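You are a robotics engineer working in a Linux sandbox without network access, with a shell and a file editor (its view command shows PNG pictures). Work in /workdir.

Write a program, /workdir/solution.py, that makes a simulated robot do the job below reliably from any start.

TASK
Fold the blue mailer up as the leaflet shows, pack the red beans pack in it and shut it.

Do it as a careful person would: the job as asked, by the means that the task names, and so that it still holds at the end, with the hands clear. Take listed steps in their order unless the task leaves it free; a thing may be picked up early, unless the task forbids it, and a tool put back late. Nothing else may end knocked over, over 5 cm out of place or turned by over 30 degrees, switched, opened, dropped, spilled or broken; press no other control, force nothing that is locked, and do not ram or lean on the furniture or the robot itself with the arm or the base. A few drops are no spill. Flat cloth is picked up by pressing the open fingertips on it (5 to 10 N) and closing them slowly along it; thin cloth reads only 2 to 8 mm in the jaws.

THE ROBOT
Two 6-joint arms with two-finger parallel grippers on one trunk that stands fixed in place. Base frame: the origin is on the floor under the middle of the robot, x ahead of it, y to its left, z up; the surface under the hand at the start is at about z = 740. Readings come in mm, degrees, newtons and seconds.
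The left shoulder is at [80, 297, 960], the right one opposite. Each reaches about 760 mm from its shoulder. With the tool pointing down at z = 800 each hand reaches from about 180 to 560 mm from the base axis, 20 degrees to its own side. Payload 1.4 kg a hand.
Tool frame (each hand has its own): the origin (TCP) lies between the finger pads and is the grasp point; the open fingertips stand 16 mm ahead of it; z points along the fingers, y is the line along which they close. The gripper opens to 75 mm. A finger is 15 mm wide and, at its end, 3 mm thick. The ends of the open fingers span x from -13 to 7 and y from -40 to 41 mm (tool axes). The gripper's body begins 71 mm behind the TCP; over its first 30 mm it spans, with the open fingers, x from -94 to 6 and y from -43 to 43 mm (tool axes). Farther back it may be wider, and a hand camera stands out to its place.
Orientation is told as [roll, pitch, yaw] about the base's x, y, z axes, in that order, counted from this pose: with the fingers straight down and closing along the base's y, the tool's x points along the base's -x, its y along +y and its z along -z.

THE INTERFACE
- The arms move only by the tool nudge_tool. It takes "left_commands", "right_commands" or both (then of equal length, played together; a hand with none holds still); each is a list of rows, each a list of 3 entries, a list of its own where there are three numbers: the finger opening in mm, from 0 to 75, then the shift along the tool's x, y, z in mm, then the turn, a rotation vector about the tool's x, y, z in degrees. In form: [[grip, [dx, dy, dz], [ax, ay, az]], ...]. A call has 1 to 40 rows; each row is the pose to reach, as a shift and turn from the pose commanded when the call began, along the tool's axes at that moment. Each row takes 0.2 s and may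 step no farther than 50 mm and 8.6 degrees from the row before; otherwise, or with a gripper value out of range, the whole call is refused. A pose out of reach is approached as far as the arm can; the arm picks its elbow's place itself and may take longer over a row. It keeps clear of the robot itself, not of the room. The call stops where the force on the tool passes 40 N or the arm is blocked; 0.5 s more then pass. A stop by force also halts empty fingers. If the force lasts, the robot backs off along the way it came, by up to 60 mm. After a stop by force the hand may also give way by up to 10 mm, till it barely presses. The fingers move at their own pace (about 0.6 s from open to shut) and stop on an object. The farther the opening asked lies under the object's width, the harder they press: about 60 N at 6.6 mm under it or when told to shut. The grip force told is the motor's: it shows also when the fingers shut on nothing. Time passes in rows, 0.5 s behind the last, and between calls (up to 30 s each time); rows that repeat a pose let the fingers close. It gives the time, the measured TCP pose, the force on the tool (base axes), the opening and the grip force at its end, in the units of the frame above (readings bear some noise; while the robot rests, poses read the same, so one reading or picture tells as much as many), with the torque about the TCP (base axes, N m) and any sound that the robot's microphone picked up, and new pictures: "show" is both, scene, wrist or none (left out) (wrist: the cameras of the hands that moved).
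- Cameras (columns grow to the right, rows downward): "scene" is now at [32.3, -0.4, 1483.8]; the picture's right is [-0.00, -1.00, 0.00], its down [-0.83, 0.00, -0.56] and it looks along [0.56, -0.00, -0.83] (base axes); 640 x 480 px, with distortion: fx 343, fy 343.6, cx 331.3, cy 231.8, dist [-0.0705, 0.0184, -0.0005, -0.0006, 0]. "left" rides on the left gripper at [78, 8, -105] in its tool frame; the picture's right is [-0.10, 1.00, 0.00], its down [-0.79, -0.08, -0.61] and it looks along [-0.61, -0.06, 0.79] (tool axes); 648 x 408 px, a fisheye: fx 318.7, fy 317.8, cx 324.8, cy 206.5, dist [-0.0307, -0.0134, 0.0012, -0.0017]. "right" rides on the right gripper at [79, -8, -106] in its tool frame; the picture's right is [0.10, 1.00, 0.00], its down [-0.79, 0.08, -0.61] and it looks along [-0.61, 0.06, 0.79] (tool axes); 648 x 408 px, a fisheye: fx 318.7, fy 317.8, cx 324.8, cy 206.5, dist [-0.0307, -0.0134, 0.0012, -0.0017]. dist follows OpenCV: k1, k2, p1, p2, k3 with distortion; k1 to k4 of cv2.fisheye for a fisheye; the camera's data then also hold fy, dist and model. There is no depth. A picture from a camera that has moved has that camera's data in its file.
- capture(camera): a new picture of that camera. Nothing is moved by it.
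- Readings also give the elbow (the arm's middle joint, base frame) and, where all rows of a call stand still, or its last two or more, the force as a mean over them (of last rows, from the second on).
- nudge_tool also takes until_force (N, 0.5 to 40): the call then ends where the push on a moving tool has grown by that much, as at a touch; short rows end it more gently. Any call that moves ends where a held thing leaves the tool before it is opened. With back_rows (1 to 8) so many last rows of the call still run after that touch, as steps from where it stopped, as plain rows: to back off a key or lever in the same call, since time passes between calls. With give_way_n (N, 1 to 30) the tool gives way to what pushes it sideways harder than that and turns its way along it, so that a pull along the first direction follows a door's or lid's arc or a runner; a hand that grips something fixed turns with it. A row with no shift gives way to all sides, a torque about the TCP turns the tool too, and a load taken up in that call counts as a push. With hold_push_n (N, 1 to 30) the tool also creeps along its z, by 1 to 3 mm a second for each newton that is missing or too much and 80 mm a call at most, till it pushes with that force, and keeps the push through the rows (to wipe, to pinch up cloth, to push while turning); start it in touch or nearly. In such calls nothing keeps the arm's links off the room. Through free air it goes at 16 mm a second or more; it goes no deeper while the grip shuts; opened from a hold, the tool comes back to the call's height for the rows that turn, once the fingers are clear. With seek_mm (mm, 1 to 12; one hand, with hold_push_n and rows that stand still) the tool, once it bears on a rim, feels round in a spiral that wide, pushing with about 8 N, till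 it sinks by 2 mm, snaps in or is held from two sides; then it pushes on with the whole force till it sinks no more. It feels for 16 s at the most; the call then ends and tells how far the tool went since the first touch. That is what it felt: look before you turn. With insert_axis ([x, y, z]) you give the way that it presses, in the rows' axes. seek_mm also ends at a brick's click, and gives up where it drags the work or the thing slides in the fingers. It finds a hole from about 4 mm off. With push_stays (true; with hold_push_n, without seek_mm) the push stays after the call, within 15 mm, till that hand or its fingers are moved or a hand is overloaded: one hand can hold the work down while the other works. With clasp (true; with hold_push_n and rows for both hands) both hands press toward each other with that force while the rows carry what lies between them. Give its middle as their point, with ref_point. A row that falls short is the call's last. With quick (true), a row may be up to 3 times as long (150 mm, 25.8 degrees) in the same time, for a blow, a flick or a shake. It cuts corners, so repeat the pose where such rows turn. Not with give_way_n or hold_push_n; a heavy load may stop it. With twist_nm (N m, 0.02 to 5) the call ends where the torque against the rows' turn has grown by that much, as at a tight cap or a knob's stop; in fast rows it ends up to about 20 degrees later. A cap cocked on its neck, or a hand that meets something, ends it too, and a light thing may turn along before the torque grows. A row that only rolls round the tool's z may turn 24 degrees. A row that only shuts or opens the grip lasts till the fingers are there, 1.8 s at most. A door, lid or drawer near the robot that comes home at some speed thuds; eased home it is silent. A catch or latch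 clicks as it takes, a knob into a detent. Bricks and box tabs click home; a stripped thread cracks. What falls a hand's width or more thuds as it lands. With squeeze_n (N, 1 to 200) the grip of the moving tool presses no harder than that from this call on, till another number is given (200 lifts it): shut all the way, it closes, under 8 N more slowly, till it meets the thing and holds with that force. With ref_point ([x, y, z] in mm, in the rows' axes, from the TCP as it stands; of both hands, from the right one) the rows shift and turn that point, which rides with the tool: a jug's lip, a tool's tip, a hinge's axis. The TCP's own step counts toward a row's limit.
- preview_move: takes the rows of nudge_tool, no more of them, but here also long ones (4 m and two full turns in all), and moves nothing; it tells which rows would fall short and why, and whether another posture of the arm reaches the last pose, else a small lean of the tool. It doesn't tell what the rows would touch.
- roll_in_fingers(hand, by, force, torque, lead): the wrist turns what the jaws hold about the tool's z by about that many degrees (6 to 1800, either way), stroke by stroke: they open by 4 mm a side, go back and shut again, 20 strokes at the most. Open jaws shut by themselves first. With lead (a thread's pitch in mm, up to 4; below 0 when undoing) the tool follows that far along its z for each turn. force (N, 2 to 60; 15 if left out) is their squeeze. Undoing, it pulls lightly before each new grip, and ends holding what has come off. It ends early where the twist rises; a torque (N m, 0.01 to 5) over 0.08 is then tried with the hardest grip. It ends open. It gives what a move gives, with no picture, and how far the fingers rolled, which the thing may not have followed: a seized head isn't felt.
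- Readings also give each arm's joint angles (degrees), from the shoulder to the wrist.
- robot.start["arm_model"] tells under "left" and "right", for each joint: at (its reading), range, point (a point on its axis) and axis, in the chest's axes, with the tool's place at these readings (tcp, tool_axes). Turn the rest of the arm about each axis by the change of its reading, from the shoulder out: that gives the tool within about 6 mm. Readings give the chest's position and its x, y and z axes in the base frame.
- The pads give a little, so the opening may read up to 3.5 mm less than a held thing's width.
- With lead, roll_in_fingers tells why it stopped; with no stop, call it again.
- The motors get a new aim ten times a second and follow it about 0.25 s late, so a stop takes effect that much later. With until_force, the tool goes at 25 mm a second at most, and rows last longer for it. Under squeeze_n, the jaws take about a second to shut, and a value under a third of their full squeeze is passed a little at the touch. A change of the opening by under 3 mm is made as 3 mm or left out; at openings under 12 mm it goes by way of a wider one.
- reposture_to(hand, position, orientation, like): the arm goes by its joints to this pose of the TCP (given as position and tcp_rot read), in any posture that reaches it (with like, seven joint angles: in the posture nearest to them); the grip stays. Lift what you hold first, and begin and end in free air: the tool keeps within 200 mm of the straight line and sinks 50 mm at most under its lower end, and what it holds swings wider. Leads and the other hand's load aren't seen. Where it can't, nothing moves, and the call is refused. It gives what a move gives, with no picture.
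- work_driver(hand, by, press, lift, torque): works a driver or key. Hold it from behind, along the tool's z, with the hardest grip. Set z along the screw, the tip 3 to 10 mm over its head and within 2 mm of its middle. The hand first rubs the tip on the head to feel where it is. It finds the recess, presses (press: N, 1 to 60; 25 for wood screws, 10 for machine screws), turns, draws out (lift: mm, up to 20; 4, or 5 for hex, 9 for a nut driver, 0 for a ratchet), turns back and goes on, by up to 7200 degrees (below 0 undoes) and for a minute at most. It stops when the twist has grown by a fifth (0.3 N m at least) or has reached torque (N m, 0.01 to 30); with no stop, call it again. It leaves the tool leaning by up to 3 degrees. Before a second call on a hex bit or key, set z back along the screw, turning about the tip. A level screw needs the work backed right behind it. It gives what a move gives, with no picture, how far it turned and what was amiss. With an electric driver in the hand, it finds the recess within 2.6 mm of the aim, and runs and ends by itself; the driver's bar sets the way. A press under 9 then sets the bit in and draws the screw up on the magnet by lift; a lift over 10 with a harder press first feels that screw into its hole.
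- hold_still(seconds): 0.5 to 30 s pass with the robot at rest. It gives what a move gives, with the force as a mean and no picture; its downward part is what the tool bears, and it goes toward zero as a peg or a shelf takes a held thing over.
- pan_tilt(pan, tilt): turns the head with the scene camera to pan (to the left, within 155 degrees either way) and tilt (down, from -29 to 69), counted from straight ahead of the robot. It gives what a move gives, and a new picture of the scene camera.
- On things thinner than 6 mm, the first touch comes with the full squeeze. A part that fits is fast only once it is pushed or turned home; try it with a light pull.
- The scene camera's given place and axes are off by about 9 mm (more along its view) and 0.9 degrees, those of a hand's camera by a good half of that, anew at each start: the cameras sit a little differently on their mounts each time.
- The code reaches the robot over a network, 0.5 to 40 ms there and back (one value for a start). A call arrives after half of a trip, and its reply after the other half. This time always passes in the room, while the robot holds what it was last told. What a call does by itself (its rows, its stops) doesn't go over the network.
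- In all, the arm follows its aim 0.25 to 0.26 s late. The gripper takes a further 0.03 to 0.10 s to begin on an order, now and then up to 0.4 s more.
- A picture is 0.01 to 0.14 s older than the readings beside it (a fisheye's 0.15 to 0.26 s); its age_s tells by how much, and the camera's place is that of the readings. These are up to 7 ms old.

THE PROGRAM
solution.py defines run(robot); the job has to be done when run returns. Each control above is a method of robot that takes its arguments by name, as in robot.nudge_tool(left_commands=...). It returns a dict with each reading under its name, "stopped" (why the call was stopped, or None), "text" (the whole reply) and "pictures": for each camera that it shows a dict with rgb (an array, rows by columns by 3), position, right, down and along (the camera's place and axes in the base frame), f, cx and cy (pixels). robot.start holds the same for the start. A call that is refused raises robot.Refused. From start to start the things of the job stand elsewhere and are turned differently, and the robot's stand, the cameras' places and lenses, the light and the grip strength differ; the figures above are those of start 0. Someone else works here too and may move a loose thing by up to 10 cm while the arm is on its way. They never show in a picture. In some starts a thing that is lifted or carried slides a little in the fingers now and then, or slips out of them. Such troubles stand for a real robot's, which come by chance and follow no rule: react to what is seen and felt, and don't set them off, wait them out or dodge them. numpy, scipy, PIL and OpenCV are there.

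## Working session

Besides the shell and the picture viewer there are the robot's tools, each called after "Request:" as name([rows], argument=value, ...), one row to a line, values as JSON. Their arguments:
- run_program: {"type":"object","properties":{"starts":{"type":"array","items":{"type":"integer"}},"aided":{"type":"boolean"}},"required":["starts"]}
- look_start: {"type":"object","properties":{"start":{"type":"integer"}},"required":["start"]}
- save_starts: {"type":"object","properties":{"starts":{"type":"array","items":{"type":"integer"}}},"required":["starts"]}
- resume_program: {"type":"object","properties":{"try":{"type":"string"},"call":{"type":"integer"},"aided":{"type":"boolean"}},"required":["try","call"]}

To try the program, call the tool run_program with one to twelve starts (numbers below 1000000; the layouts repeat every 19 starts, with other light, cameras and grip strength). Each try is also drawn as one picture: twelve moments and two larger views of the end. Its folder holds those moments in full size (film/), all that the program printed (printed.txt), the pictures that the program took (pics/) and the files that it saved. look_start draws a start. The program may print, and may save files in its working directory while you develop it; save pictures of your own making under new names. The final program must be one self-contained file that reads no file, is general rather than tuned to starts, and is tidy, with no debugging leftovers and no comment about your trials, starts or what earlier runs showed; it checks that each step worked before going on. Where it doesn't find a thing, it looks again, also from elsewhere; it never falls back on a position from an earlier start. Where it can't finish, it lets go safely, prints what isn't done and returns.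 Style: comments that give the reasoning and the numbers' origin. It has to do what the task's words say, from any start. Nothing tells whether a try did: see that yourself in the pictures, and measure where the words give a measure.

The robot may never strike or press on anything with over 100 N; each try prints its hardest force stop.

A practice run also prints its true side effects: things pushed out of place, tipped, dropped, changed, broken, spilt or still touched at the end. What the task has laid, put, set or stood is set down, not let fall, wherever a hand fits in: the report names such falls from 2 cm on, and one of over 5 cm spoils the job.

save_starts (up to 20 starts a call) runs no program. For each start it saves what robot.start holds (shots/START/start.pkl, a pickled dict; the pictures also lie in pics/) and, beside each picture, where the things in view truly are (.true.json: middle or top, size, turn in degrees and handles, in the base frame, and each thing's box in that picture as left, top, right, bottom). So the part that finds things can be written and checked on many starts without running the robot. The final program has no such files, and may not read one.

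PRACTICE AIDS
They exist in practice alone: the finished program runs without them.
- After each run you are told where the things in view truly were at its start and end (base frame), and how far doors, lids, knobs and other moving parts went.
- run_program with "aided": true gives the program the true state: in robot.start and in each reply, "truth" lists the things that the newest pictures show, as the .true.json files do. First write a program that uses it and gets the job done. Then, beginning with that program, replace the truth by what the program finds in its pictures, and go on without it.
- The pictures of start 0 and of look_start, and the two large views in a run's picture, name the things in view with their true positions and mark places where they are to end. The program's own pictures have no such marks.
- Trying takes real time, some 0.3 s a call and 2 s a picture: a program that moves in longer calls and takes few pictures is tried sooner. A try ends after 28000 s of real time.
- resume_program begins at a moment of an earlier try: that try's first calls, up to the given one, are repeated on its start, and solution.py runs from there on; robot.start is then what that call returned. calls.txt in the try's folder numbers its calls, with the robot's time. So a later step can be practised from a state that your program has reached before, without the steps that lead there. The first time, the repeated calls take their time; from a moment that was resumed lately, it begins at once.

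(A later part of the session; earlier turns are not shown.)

```bash
cd /workdir && ls runs | tail -8; ls runs/091_start234 runs/091_start234/pics | head -40; sed -n 200,215p runs/091_start234/calls.txt | cut -c1-200; cat > solution.py <<'E'
def run(robot):
    r = robot.nudge_tool(right_commands=[[0,[0,0,0],[0,0,0]]]*2, show='both')
    print({k: r[k] for k in ('right_position','right_tcp_rot','right_opening','right_finger_force','right_ft_force')})
    for t in r.get('truth', []):
        print({k: v for k, v in t.items() if k in ('name','middle','top','turn','size','tilt')})
E
```

```text
091_start239
091_start240
091_start241
091_start242
091_start243
092_start234
092_start242
093_start234
runs/091_start234:
calls.txt
film
film.png
pics
printed.txt
solution.py

runs/091_start234/pics:
000_left.json
000_left.png
000_right.json
000_right.png
000_scene.json
000_scene.png
002_scene.json
002_scene.png
003_left.json
003_left.png
003_right.json
003_right.png
004_left.json
004_left.png
004_right.json
004_right.png
006_left.json
006_left.png
006_right.json
006_right.png
007_left.json
007_left.png
007_right.json
007_right.png
011_scene.json
011_scene.png
013_scene.json
013_scene.png
014_right.json
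014_right.png
021_scene.json
200 563.9 s nudge_tool
201 563.9 s capture
202 567.1 s nudge_tool
203 568.4 s nudge_tool
204 569.3 s nudge_tool
205 572.4 s nudge_tool
206 577.5 s nudge_tool
207 580.3 s nudge_tool
208 582.2 s nudge_tool
209 583.5 s nudge_tool
210 584.8 s nudge_tool
211 588.5 s nudge_tool
212 591.3 s nudge_tool
213 595.8 s nudge_tool
214 600.5 s nudge_tool
215 604.9 s nudge_tool
```

Request:
resume_program(try="091_start234", call=206, aided=true)

```text
start 234: the program ran to its end; ended at 578 s after 1 calls; force stops 0; side effects: kit beans is still touched; picture: runs/094_start234/film.png
truly, at the start (base frame, mm): blue mailer middle [401.0, 187.0, 741.0], turned -60.0 degrees; red beans pack middle [488.0, -203.0, 758.0], turned -96.0 degrees; blue mailer inside top [404.0, 189.0, 743.0], turned -60.0 degrees; toothpick cup middle [402.0, -471.0, 774.0], turned -90.0 degrees; carrying knob middle [382.0, -391.0, 755.0], turned -90.0 degrees; blue mailer left front ear middle [269.0, 248.0, 741.0], turned to -0.0 degrees (shut 90.0, open 0.0); cayenne shaker middle [472.0, -401.0, 774.0], turned -90.0 degrees; blue mailer left outer wall middle [336.0, 300.0, 741.0], turned to -0.0 degrees (shut 90.0, open 0.0); blue mailer left wall top middle [319.0, 330.0, 741.0], turned to 0.0 degrees (shut 90.0, open 0.0); blue mailer front wall middle [327.0, 145.0, 741.0], turned to 0.0 degrees (shut 90.0, open 0.0); blue mailer left inner wall middle [301.0, 360.0, 741.0], turned to 0.0 degrees (shut 90.0, open 0.0); salt shaker middle [532.0, -471.0, 774.0], turned -90.0 degrees; blue mailer left back ear middle [414.0, 332.0, 741.0], turned to 0.0 degrees (shut 90.0, open 0.0); blue mailer back wall middle [475.0, 230.0, 741.0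], turned to -0.0 degrees (shut 90.0, open 0.0); blue mailer right front ear middle [387.0, 42.0, 741.0], turned to -0.0 degrees (shut 90.0, open 0.0); blue mailer left lid wing middle [493.0, 367.0, 741.0], turned to 0.0 degrees (shut 90.0, open 0.0)
truly, at the end (base frame, mm): blue mailer middle [366.0, 49.0, 741.0], turned -91.0 degrees; red beans pack middle [338.0, -145.0, 758.0], turned -95.0 degrees; blue mailer inside top [370.0, 49.0, 743.0], turned -91.0 degrees; blue mailer right outer wall middle [365.0, -49.0, 773.0], turned to 89.7 degrees (shut 90.0, open 0.0); blue mailer right front ear middle [334.0, -46.0, 772.0], turned to 89.5 degrees (shut 90.0, open 0.0); blue mailer right wall top middle [365.0, -46.0, 805.0], turned to 79.0 degrees (shut 90.0, open 0.0); blue mailer right inner wall middle [365.0, -42.0, 775.0], turned to 100.3 degrees (shut 90.0, open 0.0); blue mailer right back ear middle [395.0, -46.0, 772.0], turned to 89.5 degrees (shut 90.0, open 0.0); blue mailer right lid wing middle [431.0, -62.0, 856.0], turned to 0.2 degrees (shut 90.0, open 0.0); blue mailer front wall middle [311.0, 50.0, 773.0], turned to 89.4 degrees (shut 90.0, open 0.0); blue mailer back wall middle [420.0, 49.0, 773.0], turned to 89.1 degrees (shut 90.0, open 0.0); carrying knob middle [382.0, -391.0, 755.0], turned -90.0 degrees; blue mailer lid middle [433.0, 49.0, 856.0], turned to -12.2 degrees (shut 90.0, open 0.0); cayenne shaker middle [472.0, -401.0, 774.0], turned -90.0 degrees; blue mailer tuck flap middle [451.0, 48.0, 934.0], turned to -0.3 degrees (shut 90.0, open 0.0); blue mailer left inner wall middle [367.0, 141.0, 775.0], turned to 100.4 degrees (shut 90.0, open 0.0)
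truly, parts that move: blue mailer left front ear turns from 90 (shut) to 0 (open) degrees: -0 at the start, -14.5 to 152.4 on the way, 89.5 at the end; blue mailer left outer wall turns from 90 (shut) to 0 (open) degrees: -0 at the start, -0.1 to 90.4 on the way, 89.7 at the end; blue mailer left wall top turns from 90 (shut) to 0 (open) degrees: 0 at the start, 0 to 80.5 on the way, 78.8 at the end; blue mailer front wall turns from 90 (shut) to 0 (open) degrees: 0 at the start, 0 to 143.3 on the way, 89.4 at the end; blue mailer left inner wall turns from 90 (shut) to 0 (open) degrees: 0 at the start, 0 to 154.2 on the way, 100.4 at the end; blue mailer left back ear turns from 90 (shut) to 0 (open) degrees: 0 at the start, -30.9 to 159.2 on the way, 89.5 at the end; blue mailer back wall turns from 90 (shut) to 0 (open) degrees: -0 at the start, -0 to 149 on the way, 89.1 at the end; blue mailer right front ear turns from 90 (shut) to 0 (open) degrees: -0 at the start, -14.9 to 148.2 on the way, 89.5 at the end
{'right_position': [340.8, -156.7, 788.8], 'right_tcp_rot': [-0.4, 1.8, 92.3], 'right_opening': 56.1, 'right_finger_force': 12.1, 'right_ft_force': [2.0, 0.5, -1.7]}
{'name': 'blue mailer', 'size': [196.0, 108.0, 3.0], 'tilt': 0}
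{'name': 'red beans pack', 'size': [145.0, 56.0, 36.0], 'tilt': 0}
{'name': 'blue mailer inside', 'top': [370.0, 49.0, 743.0], 'size': [152.0, 81.0]}
{'name': 'blue mailer right outer wall'}
{'name': 'blue mailer right front ear'}
{'name': 'blue mailer right wall top'}
{'name': 'blue mailer right inner wall'}
{'name': 'blue mailer right back ear'}
{'name': 'blue mailer right lid wing'}
{'name': 'blue mailer front wall'}
{'name': 'blue mailer back wall'}
{'name': 'carrying knob', 'size': [30.0, 30.0, 31.0], 'tilt': 0}
{'name': 'blue mailer lid'}
{'name': 'cayenne shaker', 'size': [34.0, 34.0, 68.0], 'tilt': 0}
{'name': 'blue mailer tuck flap'}
{'name': 'blue mailer left inner wall'}
```

```bash
cd /workdir && ls runs/094_start234/pics; ls runs/091_start234/pics | tail -30; cat dev/two.py; cat dev/hooks.py | head -80
```

```text
252_right.json
252_right.png
252_scene.json
252_scene.png
253_left.json
253_left.png
253_right.json
253_right.png
253_scene.json
253_scene.png
254_left.json
254_left.png
254_right.json
254_right.png
254_scene.json
254_scene.png
255_left.json
255_left.png
255_right.json
255_right.png
255_scene.json
255_scene.png
256_left.json
256_left.png
256_right.json
256_right.png
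256_scene.json
256_scene.png
257_left.json
257_left.png
257_right.json
257_right.png
257_scene.json
257_scene.png
import sys
from PIL import Image
ims=[Image.open(f) for f in sys.argv[1:]]
W=sum(i.width for i in ims); o=Image.new('RGB',(W,max(i.height for i in ims))); x=0
for i in ims: o.paste(i,(x,0)); x+=i.width
o.save('/workdir/dev/v.png')
# ---- development only
import pickle, time, sys
np.set_printoptions(suppress=True, precision=1, linewidth=200)
LOG, SEEN, TRUTH, T0 = [], {}, {}, time.time()
def things(r): return {t['name'].replace('blue mailer ', ''): t for t in r.get('truth', [])}
SHORT = {'front wall': 'front', 'back wall': 'back', 'lid': 'lid', 'tuck flap': 'tuck'}
for _h in HANDS: SHORT.update({_h + ' front ear': _h + ' front ear', _h + ' back ear': _h + ' back ear', _h + ' lid wing': _h + ' wing', _h + ' outer wall': _h + ' outer', _h + ' wall top': _h + ' top', _h + ' inner wall': _h + ' inner'})
def true_place(r):
    m = things(r).get('blue mailer')
    if m: SEEN['place'] = np.array([*m['centre'][:2], m['yaw'] + 90.])
    return SEEN.get('place')
def true_fold(r): return {SHORT[k]: v['now'] for k, v in things(r).items() if k in SHORT and 'now' in v}
def changes(r):
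    m = things(r).get('blue mailer'); out = ''; true_place(r)
    if m and SEEN.get('M') != (m['centre'], m['yaw'], m['tilt']): SEEN['M'] = (m['centre'], m['yaw'], m['tilt']); out = 'M(%d %d %d)%d t%d ' % (*m['centre'], m['yaw'] + 90, m['tilt'])
    m = things(r).get('red beans pack')
    if m and SEEN.get('P') != (m['centre'], m['yaw'], m['tilt']): SEEN['P'] = (m['centre'], m['yaw'], m['tilt']); out += 'P(%d %d %d)%d t%d ' % (*m['centre'], m['yaw'], m['tilt'])
    for k, v in sorted(true_fold(r).items()):
        TRUTH[k] = v
        if abs(v - SEEN.get(k, 0)) > 1.4: SEEN[k] = v; out += '%s=%d ' % (''.join(w[0] for w in k.split()) if ' ' in k else k, round(v))
    return out
OUT = open('trace.txt', 'w')
def say(*a): print(*a, file=OUT, flush=True)
_call = Arms.call
def _logged(self, name, **kw):
    r = _call(self, name, **kw); f = sys._getframe(1); tags = []
    while f and f.f_code.co_name not in ('run', 'work', 'fold_up', 'pack_beans', 'shut', 'achieve', 'attempt'):
        if f.f_code.co_name not in ('send', 'play', 'move', 'wait', 'capture', 'wrapped'): tags.append('%s:%d' % (f.f_code.co_name, f.f_lineno) if not tags else f.f_code.co_name)
        f = f.f_back
    n = len(LOG) + 1 + FIRST; job = JOB[0]; R = job.frame[:3, :3].T; v = lambda x: '(%s)' % ' '.join('%.0f' % a for a in x)
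    hands = ' '.join('%s%s e%s F%s g%.1f' % (h[0], v((inv(job.frame) @ self.tips(h))[:3, 3] * (1, SIDE[h], 1)), v(-R @ self.lag(h) * (1, SIDE[h], 1)), v(R @ r[h + '_ft_force'] * (1, SIDE[h], 1)), r[h + '_opening']) for h in HANDS if h + '_commands' in kw)
    extra = ' '.join(l[:(90 if 'heard' in l else 300)] for l in r['text'].split('\n') if 'short by' in l or 'heard' in l) + (' STOP ' + r['stopped'][:90] if r['stopped'] else '')
    say(n, '%.0f' % r['clock'], '<'.join(tags[:2]), name[:4] if name != 'nudge_tool' else '', hands, '|', changes(r), extra)
    d = {k: x for k, x in r.items() if k not in ('text', 'arm_model', 'pictures')}
    d.update(n=n, tag='<'.join(tags), moved=[h for h in HANDS if h + '_commands' in kw], pictures={c: {**p, 'rgb': cv2.imencode('.png', p['rgb'])[1]} for c, p in r['pictures'].items()}, state=state(job)); LOG.append(d)
    return r
Arms.call = _logged
def state(job):
    c = job.calibration; cp = lambda d: {k: np.array(x) for k, x in d.items()}
    return pickle.loads(pickle.dumps(dict(job={k: x for k, x in vars(job).items() if k not in ('calibration', 'arms', 'move')}, joints=cp(c.joints), shoulders=cp(c.shoulders), mounts=cp(c.mounts), places=[p.copy() for p in c.places], arm={h: {k: x for k, x in vars(a).items() if k != 'calibration'} for h, a in job.arms.arm.items()})))
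JOB, FIRST = [], 0
_init = Job.__init__
def _made(self, robot):
    global FIRST
    _init(self, robot); JOB[:] = [self]
    if RESUME:
        FIRST, s = pickle.loads(RESUME); vars(self).update(s['job']); c = self.calibration; c.joints.update(s['joints']); c.shoulders.update(s['shoulders']); c.mounts.update(s['mounts']); c.places = s['places']
        for h in HANDS: a = self.arms.arm[h]; vars(a).update(s['arm'][h]); a.command = fk(h, a.bent(a.way) + FRICTION * a.direction)
Job.__init__ = _made
def run(robot):
    try: (globals().get('work') or _run)(robot)
    except Trouble as e: print('TROUBLE', e); say('TROUBLE', e); JOB[0].arms.capture('scene')
    finally: pickle.dump(LOG, open('log.pkl', 'wb')); print('real %.0f' % (time.time() - T0))
ab = lambda k: ''.join(w[0] for w in k.split()) if ' ' in k else k
_doubt, _achieve, _prepare, _let_go, COUNT = doubt, achieve, prepare, let_go, [0]
def doubt(views, frame, fold):
    d = _doubt(views, frame, fold); job = JOB[0]; t = true_place(job.arms.reading); old = job.fold
    off = place_of(inv(getattr(job, 'D', EYE) @ lying(*t)) @ frame) if t is not None else ''
    say('LOOK', place_of(frame), 'off', off, 'doubt %.2f' % d, ' '.join('%s=%.0f' % (ab(k), v) + ('(true %.0f)' % TRUTH.get(k, 0) if TRUTH and abs(v - TRUTH.get(k, 0)) > 4 else '') for k, v in fold.items() if abs(v - old[k]) > 4 or TRUTH and abs(v - TRUTH.get(k, 0)) > 4))
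    return d
def achieve(job, aim, *a):
    COUNT[0] += 1
    if COUNT[0] < getattr(job, 'stage', 0): return
    job.stage = COUNT[0]; say('==', aim); _achieve(job, aim, *a)
    if aim == globals().get('LAST'): raise Trouble('end of test')
def prepare(job):
    if RESUME: TRUTH.update(job.fold); job.fold = {**dict.fromkeys(CREASES, 0.), **job.fold}; return
    _prepare(job); t = true_place(job.arms.reading); say('frame', place_of(job.frame), 'true', t, 'sightings', len(job.calibration.sightings))
    if t is not None: job.D = job.frame @ inv(lying(*t))
def let_go(job): say('MISHAP', sys.exc_info()[1]); _let_go(job)
```

```bash
cd /workdir && ls runs/094_start234/pics | head -12; ls runs/094_start234/pics | wc -l; ls -t runs/094_start234/pics | head; ls runs/091_start234/pics | sed -n '/^19/,$p' | tr '\n' ' '; ls runs/094_start234
```

```text
252_right.json
252_right.png
252_scene.json
252_scene.png
4
252_right.json
252_right.png
252_scene.json
252_scene.png
195_left.json 195_left.png 195_right.json 195_right.png 195_scene.json 195_scene.png 221_left.json 221_left.png 221_right.json 221_right.png 221_scene.json 221_scene.png 231_left.json 231_left.png 231_right.json 231_right.png 231_scene.json 231_scene.png 232_scene.json 232_scene.png 234_scene.json 234_scene.png 235_right.json 235_right.png 244_left.json 244_left.png 244_right.json 244_right.png 244_scene.json 244_scene.png 245_left.json 245_left.png 245_right.json 245_right.png 245_scene.json 245_scene.png 246_left.json 246_left.png 246_right.json 246_right.png 246_scene.json 246_scene.png 247_left.json 247_left.png 247_right.json 247_right.png 247_scene.json 247_scene.png 248_left.json 248_left.png 248_right.json 248_right.png 248_scene.json 248_scene.png 249_left.json 249_left.png 249_right.json 249_right.png 249_scene.json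 249_scene.png 252_left.json 252_left.png 252_right.json 252_right.png 252_scene.json 252_scene.png 253_left.json 253_left.png 253_right.json 253_right.png 253_scene.json 253_scene.png 254_left.json 254_left.png 254_right.json 254_right.png 254_scene.json 254_scene.png 255_left.json 255_left.png 255_right.json 255_right.png 255_scene.json 255_scene.png 256_left.json 256_left.png 256_right.json 256_right.png 256_scene.json 256_scene.png 257_left.json 257_left.png 257_right.json 257_right.png 257_scene.json 257_scene.png calls.txt
film
film.png
pics
printed.txt
solution.py
```

```bash
cd /workdir && python3 dev/two.py runs/094_start234/pics/252_scene.png runs/094_start234/pics/252_right.png
```

```text
(no output)
```

View /workdir/dev/v.png

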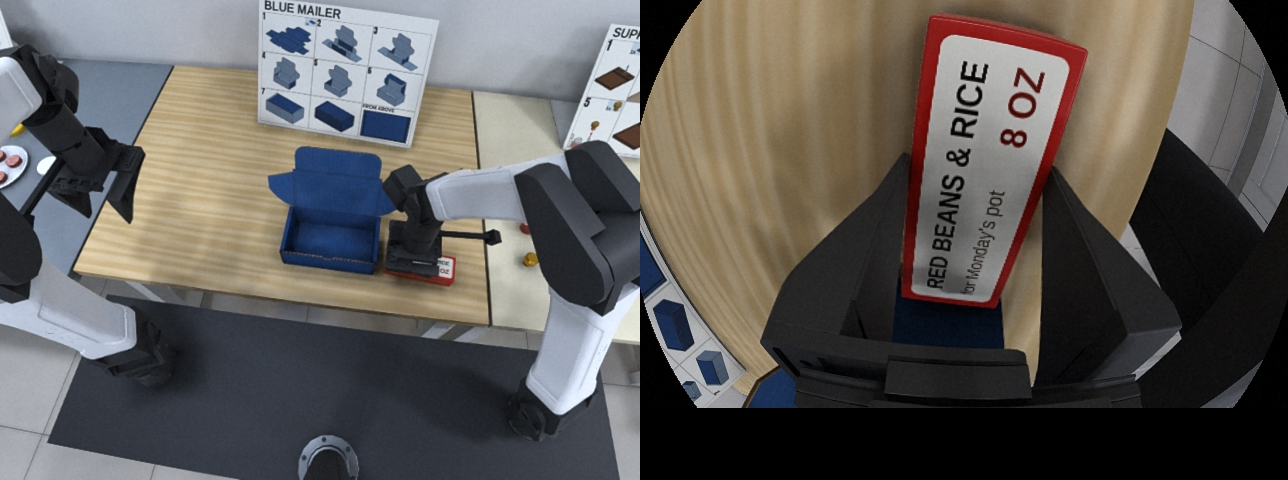

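Request:
resume_program(try="091_start234", call=205, aided=true)

```text
start 234: the program ran to its end; ended at 573 s after 1 calls; force stops 0; side effects: kit beans is still touched; picture: runs/095_start234/film.png
truly, at the start (base frame, mm): blue mailer middle [401.0, 187.0, 741.0], turned -60.0 degrees; red beans pack middle [488.0, -203.0, 758.0], turned -96.0 degrees; blue mailer inside top [404.0, 189.0, 743.0], turned -60.0 degrees; toothpick cup middle [402.0, -471.0, 774.0], turned -90.0 degrees; carrying knob middle [382.0, -391.0, 755.0], turned -90.0 degrees; blue mailer left front ear middle [269.0, 248.0, 741.0], turned to -0.0 degrees (shut 90.0, open 0.0); cayenne shaker middle [472.0, -401.0, 774.0], turned -90.0 degrees; blue mailer left outer wall middle [336.0, 300.0, 741.0], turned to -0.0 degrees (shut 90.0, open 0.0); blue mailer left wall top middle [319.0, 330.0, 741.0], turned to 0.0 degrees (shut 90.0, open 0.0); blue mailer front wall middle [327.0, 145.0, 741.0], turned to 0.0 degrees (shut 90.0, open 0.0); blue mailer left inner wall middle [301.0, 360.0, 741.0], turned to 0.0 degrees (shut 90.0, open 0.0); salt shaker middle [532.0, -471.0, 774.0], turned -90.0 degrees; blue mailer left back ear middle [414.0, 332.0, 741.0], turned to 0.0 degrees (shut 90.0, open 0.0); blue mailer back wall middle [475.0, 230.0, 741.0], turned to -0.0 degrees (shut 90.0, open 0.0); blue mailer right front ear middle [387.0, 42.0, 741.0], turned to -0.0 degrees (shut 90.0, open 0.0); blue mailer left lid wing middle [493.0, 367.0, 741.0], turned to 0.0 degrees (shut 90.0, open 0.0)
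truly, at the end (base frame, mm): blue mailer middle [366.0, 49.0, 741.0], turned -91.0 degrees; red beans pack middle [508.0, -222.0, 758.0], turned -180.0 degrees; blue mailer inside top [370.0, 49.0, 743.0], turned -91.0 degrees; cayenne shaker middle [472.0, -401.0, 774.0], turned -90.0 degrees; blue mailer right lid wing middle [431.0, -62.0, 856.0], turned to 0.2 degrees (shut 90.0, open 0.0); blue mailer right back ear middle [395.0, -46.0, 772.0], turned to 89.5 degrees (shut 90.0, open 0.0); carrying knob middle [382.0, -391.0, 755.0], turned -90.0 degrees; blue mailer right outer wall middle [365.0, -49.0, 773.0], turned to 89.7 degrees (shut 90.0, open 0.0); blue mailer right wall top middle [365.0, -46.0, 805.0], turned to 79.0 degrees (shut 90.0, open 0.0); blue mailer right inner wall middle [365.0, -42.0, 775.0], turned to 100.3 degrees (shut 90.0, open 0.0); blue mailer right front ear middle [334.0, -46.0, 772.0], turned to 89.5 degrees (shut 90.0, open 0.0); salt shaker middle [532.0, -471.0, 774.0], turned -90.0 degrees; toothpick cup middle [402.0, -471.0, 774.0], turned -90.0 degrees; blue mailer back wall middle [420.0, 49.0, 773.0], turned to 89.1 degrees (shut 90.0, open 0.0); blue mailer lid middle [433.0, 49.0, 856.0], turned to -12.2 degrees (shut 90.0, open 0.0); blue mailer tuck flap middle [451.0, 48.0, 934.0], turned to -0.3 degrees (shut 90.0, open 0.0)
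truly, parts that move: blue mailer left front ear turns from 90 (shut) to 0 (open) degrees: -0 at the start, -14.5 to 152.4 on the way, 89.5 at the end; blue mailer left outer wall turns from 90 (shut) to 0 (open) degrees: -0 at the start, -0.1 to 90.4 on the way, 89.7 at the end; blue mailer left wall top turns from 90 (shut) to 0 (open) degrees: 0 at the start, 0 to 80.5 on the way, 78.8 at the end; blue mailer front wall turns from 90 (shut) to 0 (open) degrees: 0 at the start, 0 to 143.3 on the way, 89.3 at the end; blue mailer left inner wall turns from 90 (shut) to 0 (open) degrees: 0 at the start, 0 to 154.2 on the way, 100.4 at the end; blue mailer left back ear turns from 90 (shut) to 0 (open) degrees: 0 at the start, -30.9 to 159.2 on the way, 89.5 at the end; blue mailer back wall turns from 90 (shut) to 0 (open) degrees: -0 at the start, -0 to 149 on the way, 89.1 at the end; blue mailer right front ear turns from 90 (shut) to 0 (open) degrees: -0 at the start, -14.9 to 148.2 on the way, 89.5 at the end
{'right_position': [508.9, -221.6, 772.4], 'right_tcp_rot': [-0.4, 1.6, 3.4], 'right_opening': 55.4, 'right_finger_force': 9.4, 'right_ft_force': [-5.1, -1.3, 2.0]}
{'name': 'blue mailer', 'size': [196.0, 108.0, 3.0], 'tilt': 0}
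{'name': 'red beans pack', 'size': [145.0, 56.0, 36.0], 'tilt': 0}
{'name': 'blue mailer inside', 'top': [370.0, 49.0, 743.0], 'size': [152.0, 81.0]}
{'name': 'cayenne shaker', 'size': [34.0, 34.0, 68.0], 'tilt': 0}
{'name': 'blue mailer right lid wing'}
{'name': 'blue mailer right back ear'}
{'name': 'carrying knob', 'size': [30.0, 30.0, 31.0], 'tilt': 0}
{'name': 'blue mailer right outer wall'}
{'name': 'blue mailer right wall top'}
{'name': 'blue mailer right inner wall'}
{'name': 'blue mailer right front ear'}
{'name': 'salt shaker', 'size': [34.0, 34.0, 68.0], 'tilt': 0}
{'name': 'toothpick cup', 'size': [48.0, 48.0, 68.0], 'tilt': 0}
{'name': 'blue mailer back wall'}
{'name': 'blue mailer lid'}
{'name': 'blue mailer tuck flap'}
```

```bash
cd /workdir && ls runs/095_start234/pics runs/093_start234/pics; python3 dev/two.py runs/095_start234/pics/*_right.png runs/094_start234/pics/252_right.png
```

```text
runs/093_start234/pics:
253_scene.json
253_scene.png
254_right.json
254_right.png

runs/095_start234/pics:
251_right.json
251_right.png
251_scene.json
251_scene.png
```

View /workdir/dev/v.png

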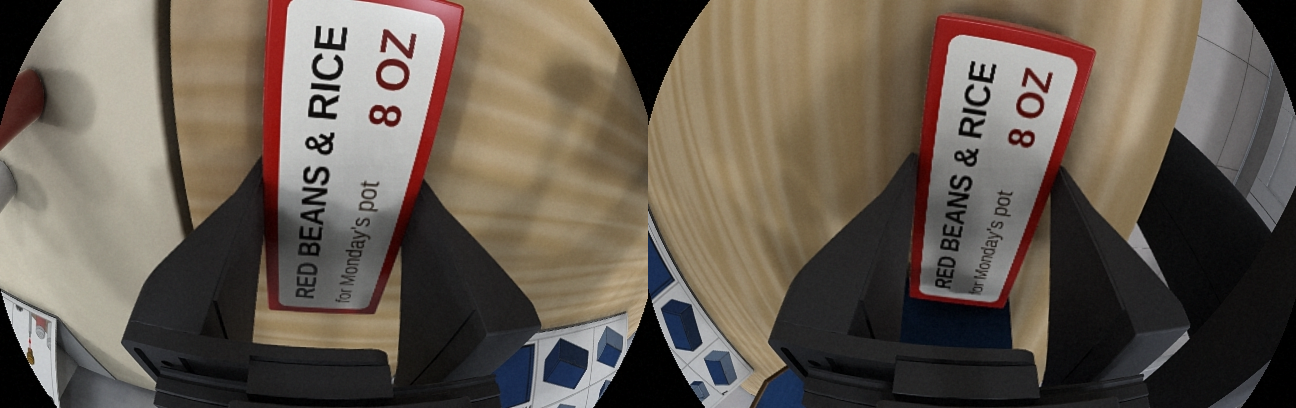

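```bash
cd /workdir && grep -i "pack" runs/0[6-9]*/printed.txt | grep -v "folded, packed" | cut -c1-170 | head -40; cat dev/xl.py; cat dev/mk2.py; cat dev/sm.sh; cat dev/ed.py; grep -n "def shift" -A32 dev/src/p*.py
```

```text
runs/073_start2/printed.txt:TROUBLE check pack 
runs/080_start8/printed.txt:Stopped because it failed to lock the left side. Not done: folding the mailer up, packing the beans, shutting the mailer
runs/081_start24/printed.txt:Stopped because a row fell short. Not done: folding the mailer up, packing the beans, shutting the mailer
runs/085_start214/printed.txt:Mishap: the pack rests on a wall
runs/085_start217/printed.txt:Mishap: the pack slipped out of the fingers
runs/085_start218/printed.txt:Stopped because it failed to fold the right ears in. Not done: folding the mailer up, packing the beans, shutting the mailer
runs/085_start219/printed.txt:Mishap: the pack slipped out of the fingers
runs/086_start217/printed.txt:Stopped because stopped in row 17 (right hand): the force on the tool passed its limit at 40 N (the readings are from after the stop); the c
runs/091_start234/printed.txt:Mishap: the fingers missed the pack
runs/091_start234/printed.txt:Stopped because the mailer isn't seen in any state that it may be in. Not done: packing the beans, shutting the mailer
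runs/091_start241/printed.txt:Mishap: the fingers missed the pack
runs/092_start234/printed.txt:Stopped because end of test. Not done: packing the beans, shutting the mailer
runs/092_start242/printed.txt:Stopped because end of test. Not done: packing the beans, shutting the mailer
runs/093_start234/printed.txt:[('blue mailer', [380.0, 199.0, 741.0], -93.0, 0), ('red beans pack', [362.0, 40.0, 821.0], -91.0, 55)]
runs/093_start234/printed.txt:[('blue mailer', [380.0, 199.0, 741.0], -93.0, 0), ('red beans pack', [362.0, 40.0, 821.0], -91.0, 55)]
runs/094_start234/printed.txt:{'name': 'red beans pack', 'size': [145.0, 56.0, 36.0], 'tilt': 0}
runs/095_start234/printed.txt:{'name': 'red beans pack', 'size': [145.0, 56.0, 36.0], 'tilt': 0}
LAST = 'put the pack in'
import sys, pickle, glob
# mk2.py exp.py [run call]
res = None
if len(sys.argv) > 2:
    L = pickle.load(open(glob.glob('/workdir/runs/%03d_start%s/log.pkl' % (int(sys.argv[2].split('_')[0]), sys.argv[2].split('_')[1]))[0], 'rb')); d = [x for x in L if x['n'] == int(sys.argv[3])][-1]
    res = pickle.dumps((d['n'], d['state']))
src = ''.join(open(f).read() for f in sorted(glob.glob('/workdir/dev/src/p[0-9]*.py')))
if sys.argv[1] != 'final': src += '_run = globals().get("run")\n' + open('/workdir/dev/hooks.py').read() + open('/workdir/dev/' + sys.argv[1]).read() + '\nRESUME = %r\n' % res
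compile(src, 's', 'exec'); open('/workdir/solution.py', 'w').write(src)
#!/bin/sh
# sm.sh run : one line per start with mishaps, retries, and bad looks
for d in /workdir/runs/$(printf %03d $1)_start*; do echo "## ${d##*start} $(grep -v '^real' $d/printed.txt | tail -1 | cut -c1-90)"; python3 - $d <<'P'
import sys,re
step='prepare';n=0;last=''
for l in open(sys.argv[1]+'/trace.txt'):
    l=re.sub(' +',' ',l.strip())
    if l.startswith('=='): step=l[3:];n=0
    elif l.startswith('MISHAP'): print('  ',step,'|',last.split(' |')[0][:90],'|',l[7:110])
    elif l.startswith('LOOK'):
        n+=1; d=float(re.search(r'doubt (\S+)',l)[1]); off=re.search(r'off \[(.*?)\]',l); off=[abs(float(x)) for x in off[1].split()] if off else [0,0,0]
        bad=[m for m in re.findall(r'(\w+)=(-?\d+)\(true (-?\d+)\)',l) if abs(int(m[1])-int(m[2]))>(13 if m[0] in('li','ri','lt','rt') else 8)]
        if d>.22 or max(off[:2])>4.5 or off[2]>2 or bad or n>(2 if 'walls' in step or 'left ears' in step else 1): print('  ',step,n,l[5:170])
    else: last=l
P
done
def sub(path, a, b, n=1):
    path = '/workdir/dev/src/' + path if not path.startswith('/') else path
    s = open(path).read(); assert s.count(a) == n, (path, a, s.count(a)); open(path, 'w').write(s.replace(a, b))
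P1,P2,P2B,P3,P4,P5,P6,P7,P8,P9='p1_geometry.py p2_vision.py p2b_fit.py p3_pack.py p4_arms.py p5_job.py p6_walls.py p7_sides.py p8_lid.py p9_steps.py'.split()
dev/src/p6_walls.py:191:def shift(job, target):
dev/src/p6_walls.py-192-    """Draw the mailer to a place by its front wall. The fingers stay above the pack, if that is in."""
dev/src/p6_walls.py-193-    def way(opening=0, down=0, up=44):
dev/src/p6_walls.py-194-        return on_front(job, job.fold['floor'], job.fold['front'], opening, down, up, 20, hand)
dev/src/p6_walls.py-195-
dev/src/p6_walls.py-196-    hand = 'right' if place_of(job.frame)[2] > 12 else 'left'  # the other one would lean toward the robot's beam
dev/src/p6_walls.py-197-    job.move({hand: [way(32, up=100), way(32)], OTHER[hand]: job.aside(OTHER[hand])})
dev/src/p6_walls.py-198-    pinch(job, hand, 35)
dev/src/p6_walls.py-199-    job.frame = target
dev/src/p6_walls.py-200-    follow(job, hand, [way(down=1)] * 2, 12)
dev/src/p6_walls.py-201-    job.move({hand: [way(down=1)]})
dev/src/p6_walls.py-202-    job.arms.jaws(hand, 32)
dev/src/p6_walls.py-203-    job.move({hand: [way(32, up=100)]})
dev/src/p6_walls.py-204-
dev/src/p6_walls.py-205-
```

```bash
cd /workdir/dev && export OMP_NUM_THREADS=1 && python3 mk2.py final && wc -l ../solution.py && diff -rq src src_bak_091; cat src/p3_pack.py | head -150; wc -l src/*; cat chk.py | head -60
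```

```text
1966 ../solution.py
PACK = np.array([145., 56., 36.])  # length, width, height


def red_outlines(shot):
    """For each red patch the pixels along its rim that border on something light, and its area."""
    red, green, blue = cv2.split(shot.rgb)
    redness = red + blue - 2 * green  # nil or less on wood and on white
    pink = (np.median(green) > 235) & (red > 235) & (green < 222) & (redness > -25)  # red in an overexposed picture
    mask = (((redness > 15) | pink) & (red > blue + 25)).astype(np.uint8)
    mask = cv2.morphologyEx(mask, cv2.MORPH_CLOSE, np.ones((5, 5), np.uint8))
    dark = cv2.dilate((shot.rgb.max(2) < 60).astype(np.uint8) & (1 - mask), np.ones((7, 7), np.uint8))
    for contour in cv2.findContours(mask, cv2.RETR_EXTERNAL, cv2.CHAIN_APPROX_NONE)[0]:
        hull = cv2.convexHull(contour)  # the white label may break through the red rim
        if cv2.contourArea(hull) > 300:
            rim = np.array([p for p in contour[:, 0] if cv2.pointPolygonTest(hull, p.astype(float), True) < 1.5
                            and not dark[p[1], p[0]]], float)
            if len(rim) > 40:
                yield rim[::len(rim) // 80 + 1], cv2.contourArea(hull)


def find_pack(shot, camera):
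    """The pose of the pack on the table (x along it) and its size as it lies, or None."""
    def misfit(place, size, rim):
        corners = np.array([(x, y, z) for x in (-.5, .5) for y in (-.5, .5) for z in (0, 1)]) * size
        pixels = shot.project(app(inv(camera) @ lying(*place), corners))
        hull = pixels[cv2.convexHull(pixels.astype(np.float32), returnPoints=False)[:, 0]]
        out = unit(np.roll(hull, -1, 0) - hull)[:, ::-1] * (1, -1)
        return ((rim[:, None] - hull) * out).sum(2).max(1) + .2, cv2.contourArea(hull.astype(np.float32))

    found = []
    xs, ys = np.arange(100, 800, 4.), np.arange(-550, 450, 4.)
    grid = np.stack(np.meshgrid(xs, ys, TABLE + 20), -1).reshape(-1, 3)
    seen = shot.project(app(inv(camera), grid))
    for rim, area in red_outlines(shot):
        x, y, _ = grid[np.linalg.norm(seen - (rim.min(0) + rim.max(0)) / 2, axis=1).argmin()]
        for size in (PACK, PACK[[0, 2, 1]]):  # flat, or on its narrow side after a fall
            for yaw in (0, 45, 90, 135):
                fit = least_squares(lambda p: misfit(p, size, rim)[0], (x, y, yaw), loss='soft_l1', max_nfev=25)
                e, expected = misfit(fit.x, size, rim)
                if .7 < area / expected < 1.2 and 100 < fit.x[0] < 800 and abs(fit.x[1]) < 550:
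                    cost = abs(e).mean() + abs(np.log(area / expected)) + .3 * (size[2] > size[1])
                    found.append((cost, lying(*fit.x), size))
    best = min(found, key=lambda f: f[0], default=(np.inf,))
    return best[1:] if best[0] < 2.5 else None


  219 src/p1_geometry.py
  336 src/p2_vision.py
  115 src/p2b_fit.py
   46 src/p3_pack.py
  189 src/p4_arms.py
  305 src/p5_job.py
  205 src/p6_walls.py
  208 src/p7_sides.py
  156 src/p8_lid.py
  187 src/p9_steps.py
 1966 total
exec(open('/workdir/dev/dry3.py').read())
W = [dict(front=80, back=78, lid=-3), dict(front=89, back=89, lid=5)]; W2 = [dict(front=85, back=84, lid=-3), dict(front=89, back=89, lid=5)]
LE = one('left', front_ear=88, back_ear=88); RE = one('right', front_ear=88, back_ear=88); LL = one('left', outer=90, top=80, inner=99); RL = one('right', outer=90, top=80, inner=99)
HOME = '; job.withdraw(*HANDS)'
B = (379, 55, 0); FL = one('left', inner=40); w = lambda W, *d: [{**f, **{k: v for x in d for k, v in x.items()}} for f in W]
FING = 'tip fing base'
C = {
 'earsL': (B, 'hold_floor(job,"right", 18); fold_back_ear(job,"left"); fold_front_ear(job,"left")', w(W, FL), [(FING, 'left front ear,left back ear,floor')]),
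 'earsR': (B, 'hold_floor(job,"left", 18); fold_back_ear(job,"right"); fold_front_ear(job,"right")', w(W, FL, LE), [(FING, 'right front ear,right back ear,floor')]),
 'rollL': (B, 'hold_floor(job,"right", 18); roll_flap(job,"left",36); right_back_wall(job,"left"); right_front_wall(job,"left")', w(W, LE, RE), [('tip', 'left,floor')]),
 'standL': (B, 'hold_floor(job,"right", 25); stand_flap(job,"left")', w(W2, LE, RE, one('left', inner=87, top=11)), [('tip', 'floor')]),
 'lockL': (B, 'hold_floor(job,"right", 25); stand_flap(job,"left"); rec.clear(); lock_flap(job,"left")', w(W2, LE, RE, LL), [(FING + ' plate', 'left inner,left top,left outer,floor')]),
 'rollR': (B, 'hold_floor(job,"left", 18); roll_flap(job,"right",12)', w(W2, LE, RE, LL), [('tip', 'right,floor')]),
 'standR': (B, 'hold_floor(job,"left", 25); stand_flap(job,"right")', w(W2, LE, RE, LL, one('right', inner=87, top=11)), [('tip', 'floor')]),
 'lockR': (B, 'hold_floor(job,"left", 25); stand_flap(job,"right"); rec.clear(); lock_flap(job,"right")', w(W2, LE, RE, LL, RL), [(FING + ' plate', 'right inner,right top,right outer,floor')]),
 'open': (B, 'open_lid(job)', w(W2, LE, RE, LL, RL), [('tip', 'floor')]),
 'shut': (B, 'job.fold.update(tuck=52); shut_lid(job)', [], []),
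 'wingR': (B, 'fold_wing(job,"right")', w(W2, LE, RE, LL, RL), [(FING, 'right wing,lid,tuck')]),
 'wingL': (B, 'fold_wing(job,"left")', w(W2, LE, RE, LL, RL, one('right', wing=92)), [(FING, 'left wing,lid,tuck')]),
 'tuck': (B, 'fold_tuck(job)', w(W2, LE, RE, LL, RL, both(wing=92)), [(FING, 'tuck')]),
}
ns['rec'] = rec
for k in sys.argv[1:] or C:
    print('--', k); pl, code, folds, ig = C[k]; report(dry(pl, code + HOME, dict(back=88, lid=-12 if k == 'wingL' else -4, tuck=0)), folds, ig + [('tip fing base plate', 'wing,lid,tuck')], 4)
```

```bash
cd /workdir/dev && cat src/p8_lid.py; cat chk3.py | head -70
```

```text
# ------------------------------------------------------------------------------------------------------------- the lid

def lid_frames(lid, tuck=0):
    frames = panel_frames({'back': 90, 'lid': lid, 'tuck': tuck})
    return frames['lid'], frames['tuck']


def lid_angle(job):
    """How far the lid leans in from upright."""
    return job.fold['back'] + job.fold['lid'] - 90


def on_lid(job, hand, lid, opening=0, out=0, down=0, lean=50):
    """The fingers about the lid, reaching in over its upper edge."""
    return job.at(hand, (WALL_X + MID, 44, 150) + out * slant(lean), 90, (0, lean), opening, 0, (0, 0, -down),
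                  lid_frames(lid)[0] @ inv(lid_frames(0)[0]))


def hold_ridge(job, x=0):
    """The left hand presses on the left side wall, clear of the lid and its wing. The wall is only 10 mm thick, so
    the hand may slide off outside; it then tries farther in."""
    for y in (92, 89, 86):
        way = job.at('left', (x, y, 67), 0, (-15, 46))
        job.press_down('left', [job.at('left', (x, 170, 140), 10, (-15, 40)), raised(way, 35)] + [raised(way, 6)] * 3
                       + [way], 14)
        job.arms.wait(.5)
        if job.arms.lag('left')[2] < 15:
            return
        job.move({'left': [job.at('left', (x - 10, 120, 70), 0, (-15, 46))]})
    raise Trouble("the left hand doesn't find the side wall")


def open_lid(job):
    """Bend the lid back: with the pack in its jaws the hand is wider than the mailer."""
    def way(*details, **more):
        return on_lid(job, 'right', *details, lean=72, **more)  # nearly level, or the wrist couldn't follow

    hold_floor(job, 'left', 22)
    job.move({'right': [way(lid_angle(job), 40, out) for out in (125, 0)]})
    pinch(job, 'right', 45)
    job.move({'right': [way(lid, down=2) for lid in (-10, -22, -34)]}, rest=5)
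    job.move({'right': [way(-14)]})
    job.arms.jaws('right', 40)
    job.move({'right': [way(-14, 40, 125)]})


#            angle reach out  z   turn    lean   force
WING_PATH = [(-20, 38, 7, 112, -15, -2, 50, 0), (20, 38, 7, 112, -15, -12, 50, 4), (55, 40, 7, 114, -5, -27, 48, 2.6),
             (75, 42, 7, 116, 45, -33, 46, 2), (95, 42, 6, 118, 90, -24, 48, 1.8), (125, 40, 5, 118, 90, -21, 50, 1.8),
             (160, 40, 3, 118, 90, -23, 50, 1.8)]


def fold_wing(job, hand):
    """One hand holds the lid while the other takes a wing round and holds it bent."""
    def way(angle, effort=1.):
        reach, out, z, turn, *lean, newtons = path_at(WING_PATH, angle)
        p, inward = by_ear(BACK, angle, reach, out, z)
        return job.at(hand, p + (MID, WING_Y - EAR_Y, 0), turn, lean, force=effort * newtons * inward)

    holder = OTHER[hand]
    job.move({holder: [on_lid(job, holder, lid_angle(job), 40, out) for out in (110, 0)],
              hand: [job.at(hand, (70, 215, 150), 0, (-2, 45))]})
    pinch(job, holder, 45)
    job.move({holder: [on_lid(job, holder, lid_angle(job), down=4), on_lid(job, holder, 3, down=8)]})
    job.move({hand: [way(a) for a in (-25, -5, 10, 25, 40, 55, 65, 75, 85, 95, 110, 125, 140, 152)]})
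    job.arms.wait(5)
    job.move({hand: [way(135, .6), way(115, .3), way(95, 0), way(80, 0)]})
    job.move({holder: [on_lid(job, holder, 0)]})
    job.arms.jaws(holder, 40)
    job.move({holder: [on_lid(job, holder, 0, 40, 110), job.at(holder, (20, 200, 220), 60, (-10, 30), 40)],
              hand: [job.at(hand, (10, 180, 160), 70, (-10, 35)), job.at(hand, (20, 210, 200), 60, (-10, 30))]})


def fold_tuck(job):
    """Pinch the tuck flap and turn it down, taking the lid back a little so that the wrist can follow."""
    def way(lid, tuck, opening=0, down=0, up=27, y=30):
        return job.at('right', NO_FORCE, 90, (0, 48), opening, force=(0, 0, -down),
                      on=lid_frames(lid, tuck)[1] @ T(ry(90), (TUCK_X + up, y, MID)))

    lid, tuck = lid_angle(job), job.fold['tuck']
    hold_ridge(job)
    job.move({'right': [way(lid, tuck, 40, up=90, y=85), way(lid, tuck, 40)]})
    pinch(job, 'right', 50)
    job.move({'right': [way(*angles, down=3) for angles in
                        ((0, 0), (0, 12), (0, 25), (0, 45), (-6, 65), (-14, 82), (-22, 97))]})
    job.arms.wait(8)
    job.move({'right': [way(-14, 82, down=3), way(-6, 65, down=1), way(0, 52)]})
    job.arms.jaws('right', 30)
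    job.move({'right': [way(0, 52, 30, up=75, y=70)]})


def astride_lid(job, far, near, force=NO_FORCE):
    """The right hand's jaws with their tips at these points in the mailer's middle plane."""
    dx, _, dz = np.subtract(far, near)
    return job.at('right', NO_FORCE, 90, (0, lerp(far[0], (25, 60), (25, 45))), np.hypot(dx, dz), 0, force,
                  T(ry(np.degrees(np.arctan2(-dz, dx))), np.add(far, near) / 2))


def feel_lid(job):
    """With the right hand's fingertips on the lid and the tuck flap: the lid's angle, and how far from the crease
    between the two they bear on the flap and on the lid."""
    pose, width = inv(job.frame) @ job.arms.tips('right'), job.arms.opening('right')
    near, far = sorted(app(pose, [(0, k * width / 2, 0) for k in (-1, 1)]), key=lambda p: p[0])
    x, _, z = far - app(lid_frames(0)[0], (LID_X, 0, MID))
    lid = np.degrees(np.arctan2(-x, z))
    on_tuck = np.linalg.norm((near - app(lid_frames(lid)[0], (TUCK_X, 0, MID)))[::2])
    return lid, np.clip(on_tuck, 22, 38), np.clip(TUCK_X - LID_X - np.hypot(x, z), 18, 32)


def lower_lid(job):
    """With one finger on the lid and one on the tuck flap, bend the flap past square and bring the lid down, so that
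    the flap enters behind the front wall (it clears that from 105 degrees on)."""
    def corner(lid, tuck, on_tuck, on_top, push=0, behind=0, effort=1):
        top, flap = lid_frames(lid, tuck)
        down = effort * lerp(tuck, (55, 80), (0, 4)) * np.array([lerp(lid, (8, 18), (.3, 0)), 0, -1])
        return astride_lid(job, app(top, (TUCK_X - on_top, 0, -1 - behind)), app(flap, (TUCK_X + on_tuck, 0, -1)),
                           down + push * top[:3, 2])

    start = max(lid_angle(job), 0)
    first = corner(lid_angle(job), job.fold['tuck'] - 8, 42, -32, behind=10, effort=0)
    hold_ridge(job, -30)
    job.move({'right': [job.at('right', (20, 120, 240), 85, (0, 40), 45), raised(first, 25), first]})
    follow(job, 'right', [corner(start + 4, 65, 42, -18, behind=10), corner(start + 7, 88, 40, 4, behind=10),
                          corner(start + 9, 108, 38, 20, behind=6), corner(start + 11, 117, 36, 25)], 12)
    push, (lid, *grip) = 1., feel_lid(job)
    for goal in (20, 28, 36, 47, 56, 63, 68):
        for _ in range(3):
            if lid < goal - 4:
                job.move({'right': [corner(goal, 117, *grip, push)]}, step=20, rest=1)
                lid, *felt = feel_lid(job)
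                push = np.clip(push + .2 * (goal - lid), -1, 6)  # a degree of lag takes about 0.3 N to make up
                grip = felt if goal <= 36 else grip  # later the mailer is free to slide, which would falsify it
        if goal == 36:
            job.withdraw('left')  # the wing is about to come down on it
            push = min(push, 1.5)
    if lid < 62:
        raise Trouble("the lid doesn't come down")


def shut_lid(job):
    """Bring the lid down, press it home and hold it till its crease has set."""
    def press(lid, newtons):
        far = app(lid_frames(lid)[0], (TUCK_X - 26, 0, -1))
        return astride_lid(job, far, far - 52 * ry(-lerp(lid, (68, 85), (18, 0)))[:, 0], (0, 0, -newtons))

    if lid_angle(job) < 62:
        lower_lid(job)
    else:  # the tuck flap is in already
        job.move({'right': [raised(press(68, 0), 50)]})
    job.move({'right': [press(68, 2)]}, rest=2)
    job.move({'right': [press(76, 3), press(84, 4), press(90, 5)]}, rest=1)
    job.move({'right': [press(91, 14)]}, rest=3)
    job.arms.wait(10)
    job.move({'right': [press(91, 0), raised(press(90, 0), 60)]})


exec(open('/workdir/dev/chk.py').read().split("ns['rec'] = rec")[0]); ns['rec'] = rec
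for k in sys.argv[1:]:
  for lid in (2, 6):
    for pl in ((371, 40, -5), (371, 70, 5), (387, 55, 0)):
        _, code, folds, ig = C[k]; folds=[{**folds[-1], 'back':88, 'lid':lid}]
        print('--', k, lid, pl); report([r for r in dry(pl, code, dict(back=88, lid=lid, tuck=0)) if not r[0].startswith(('press', 'with'))], folds if pl[0] > 380 else [], ig, 3)
```

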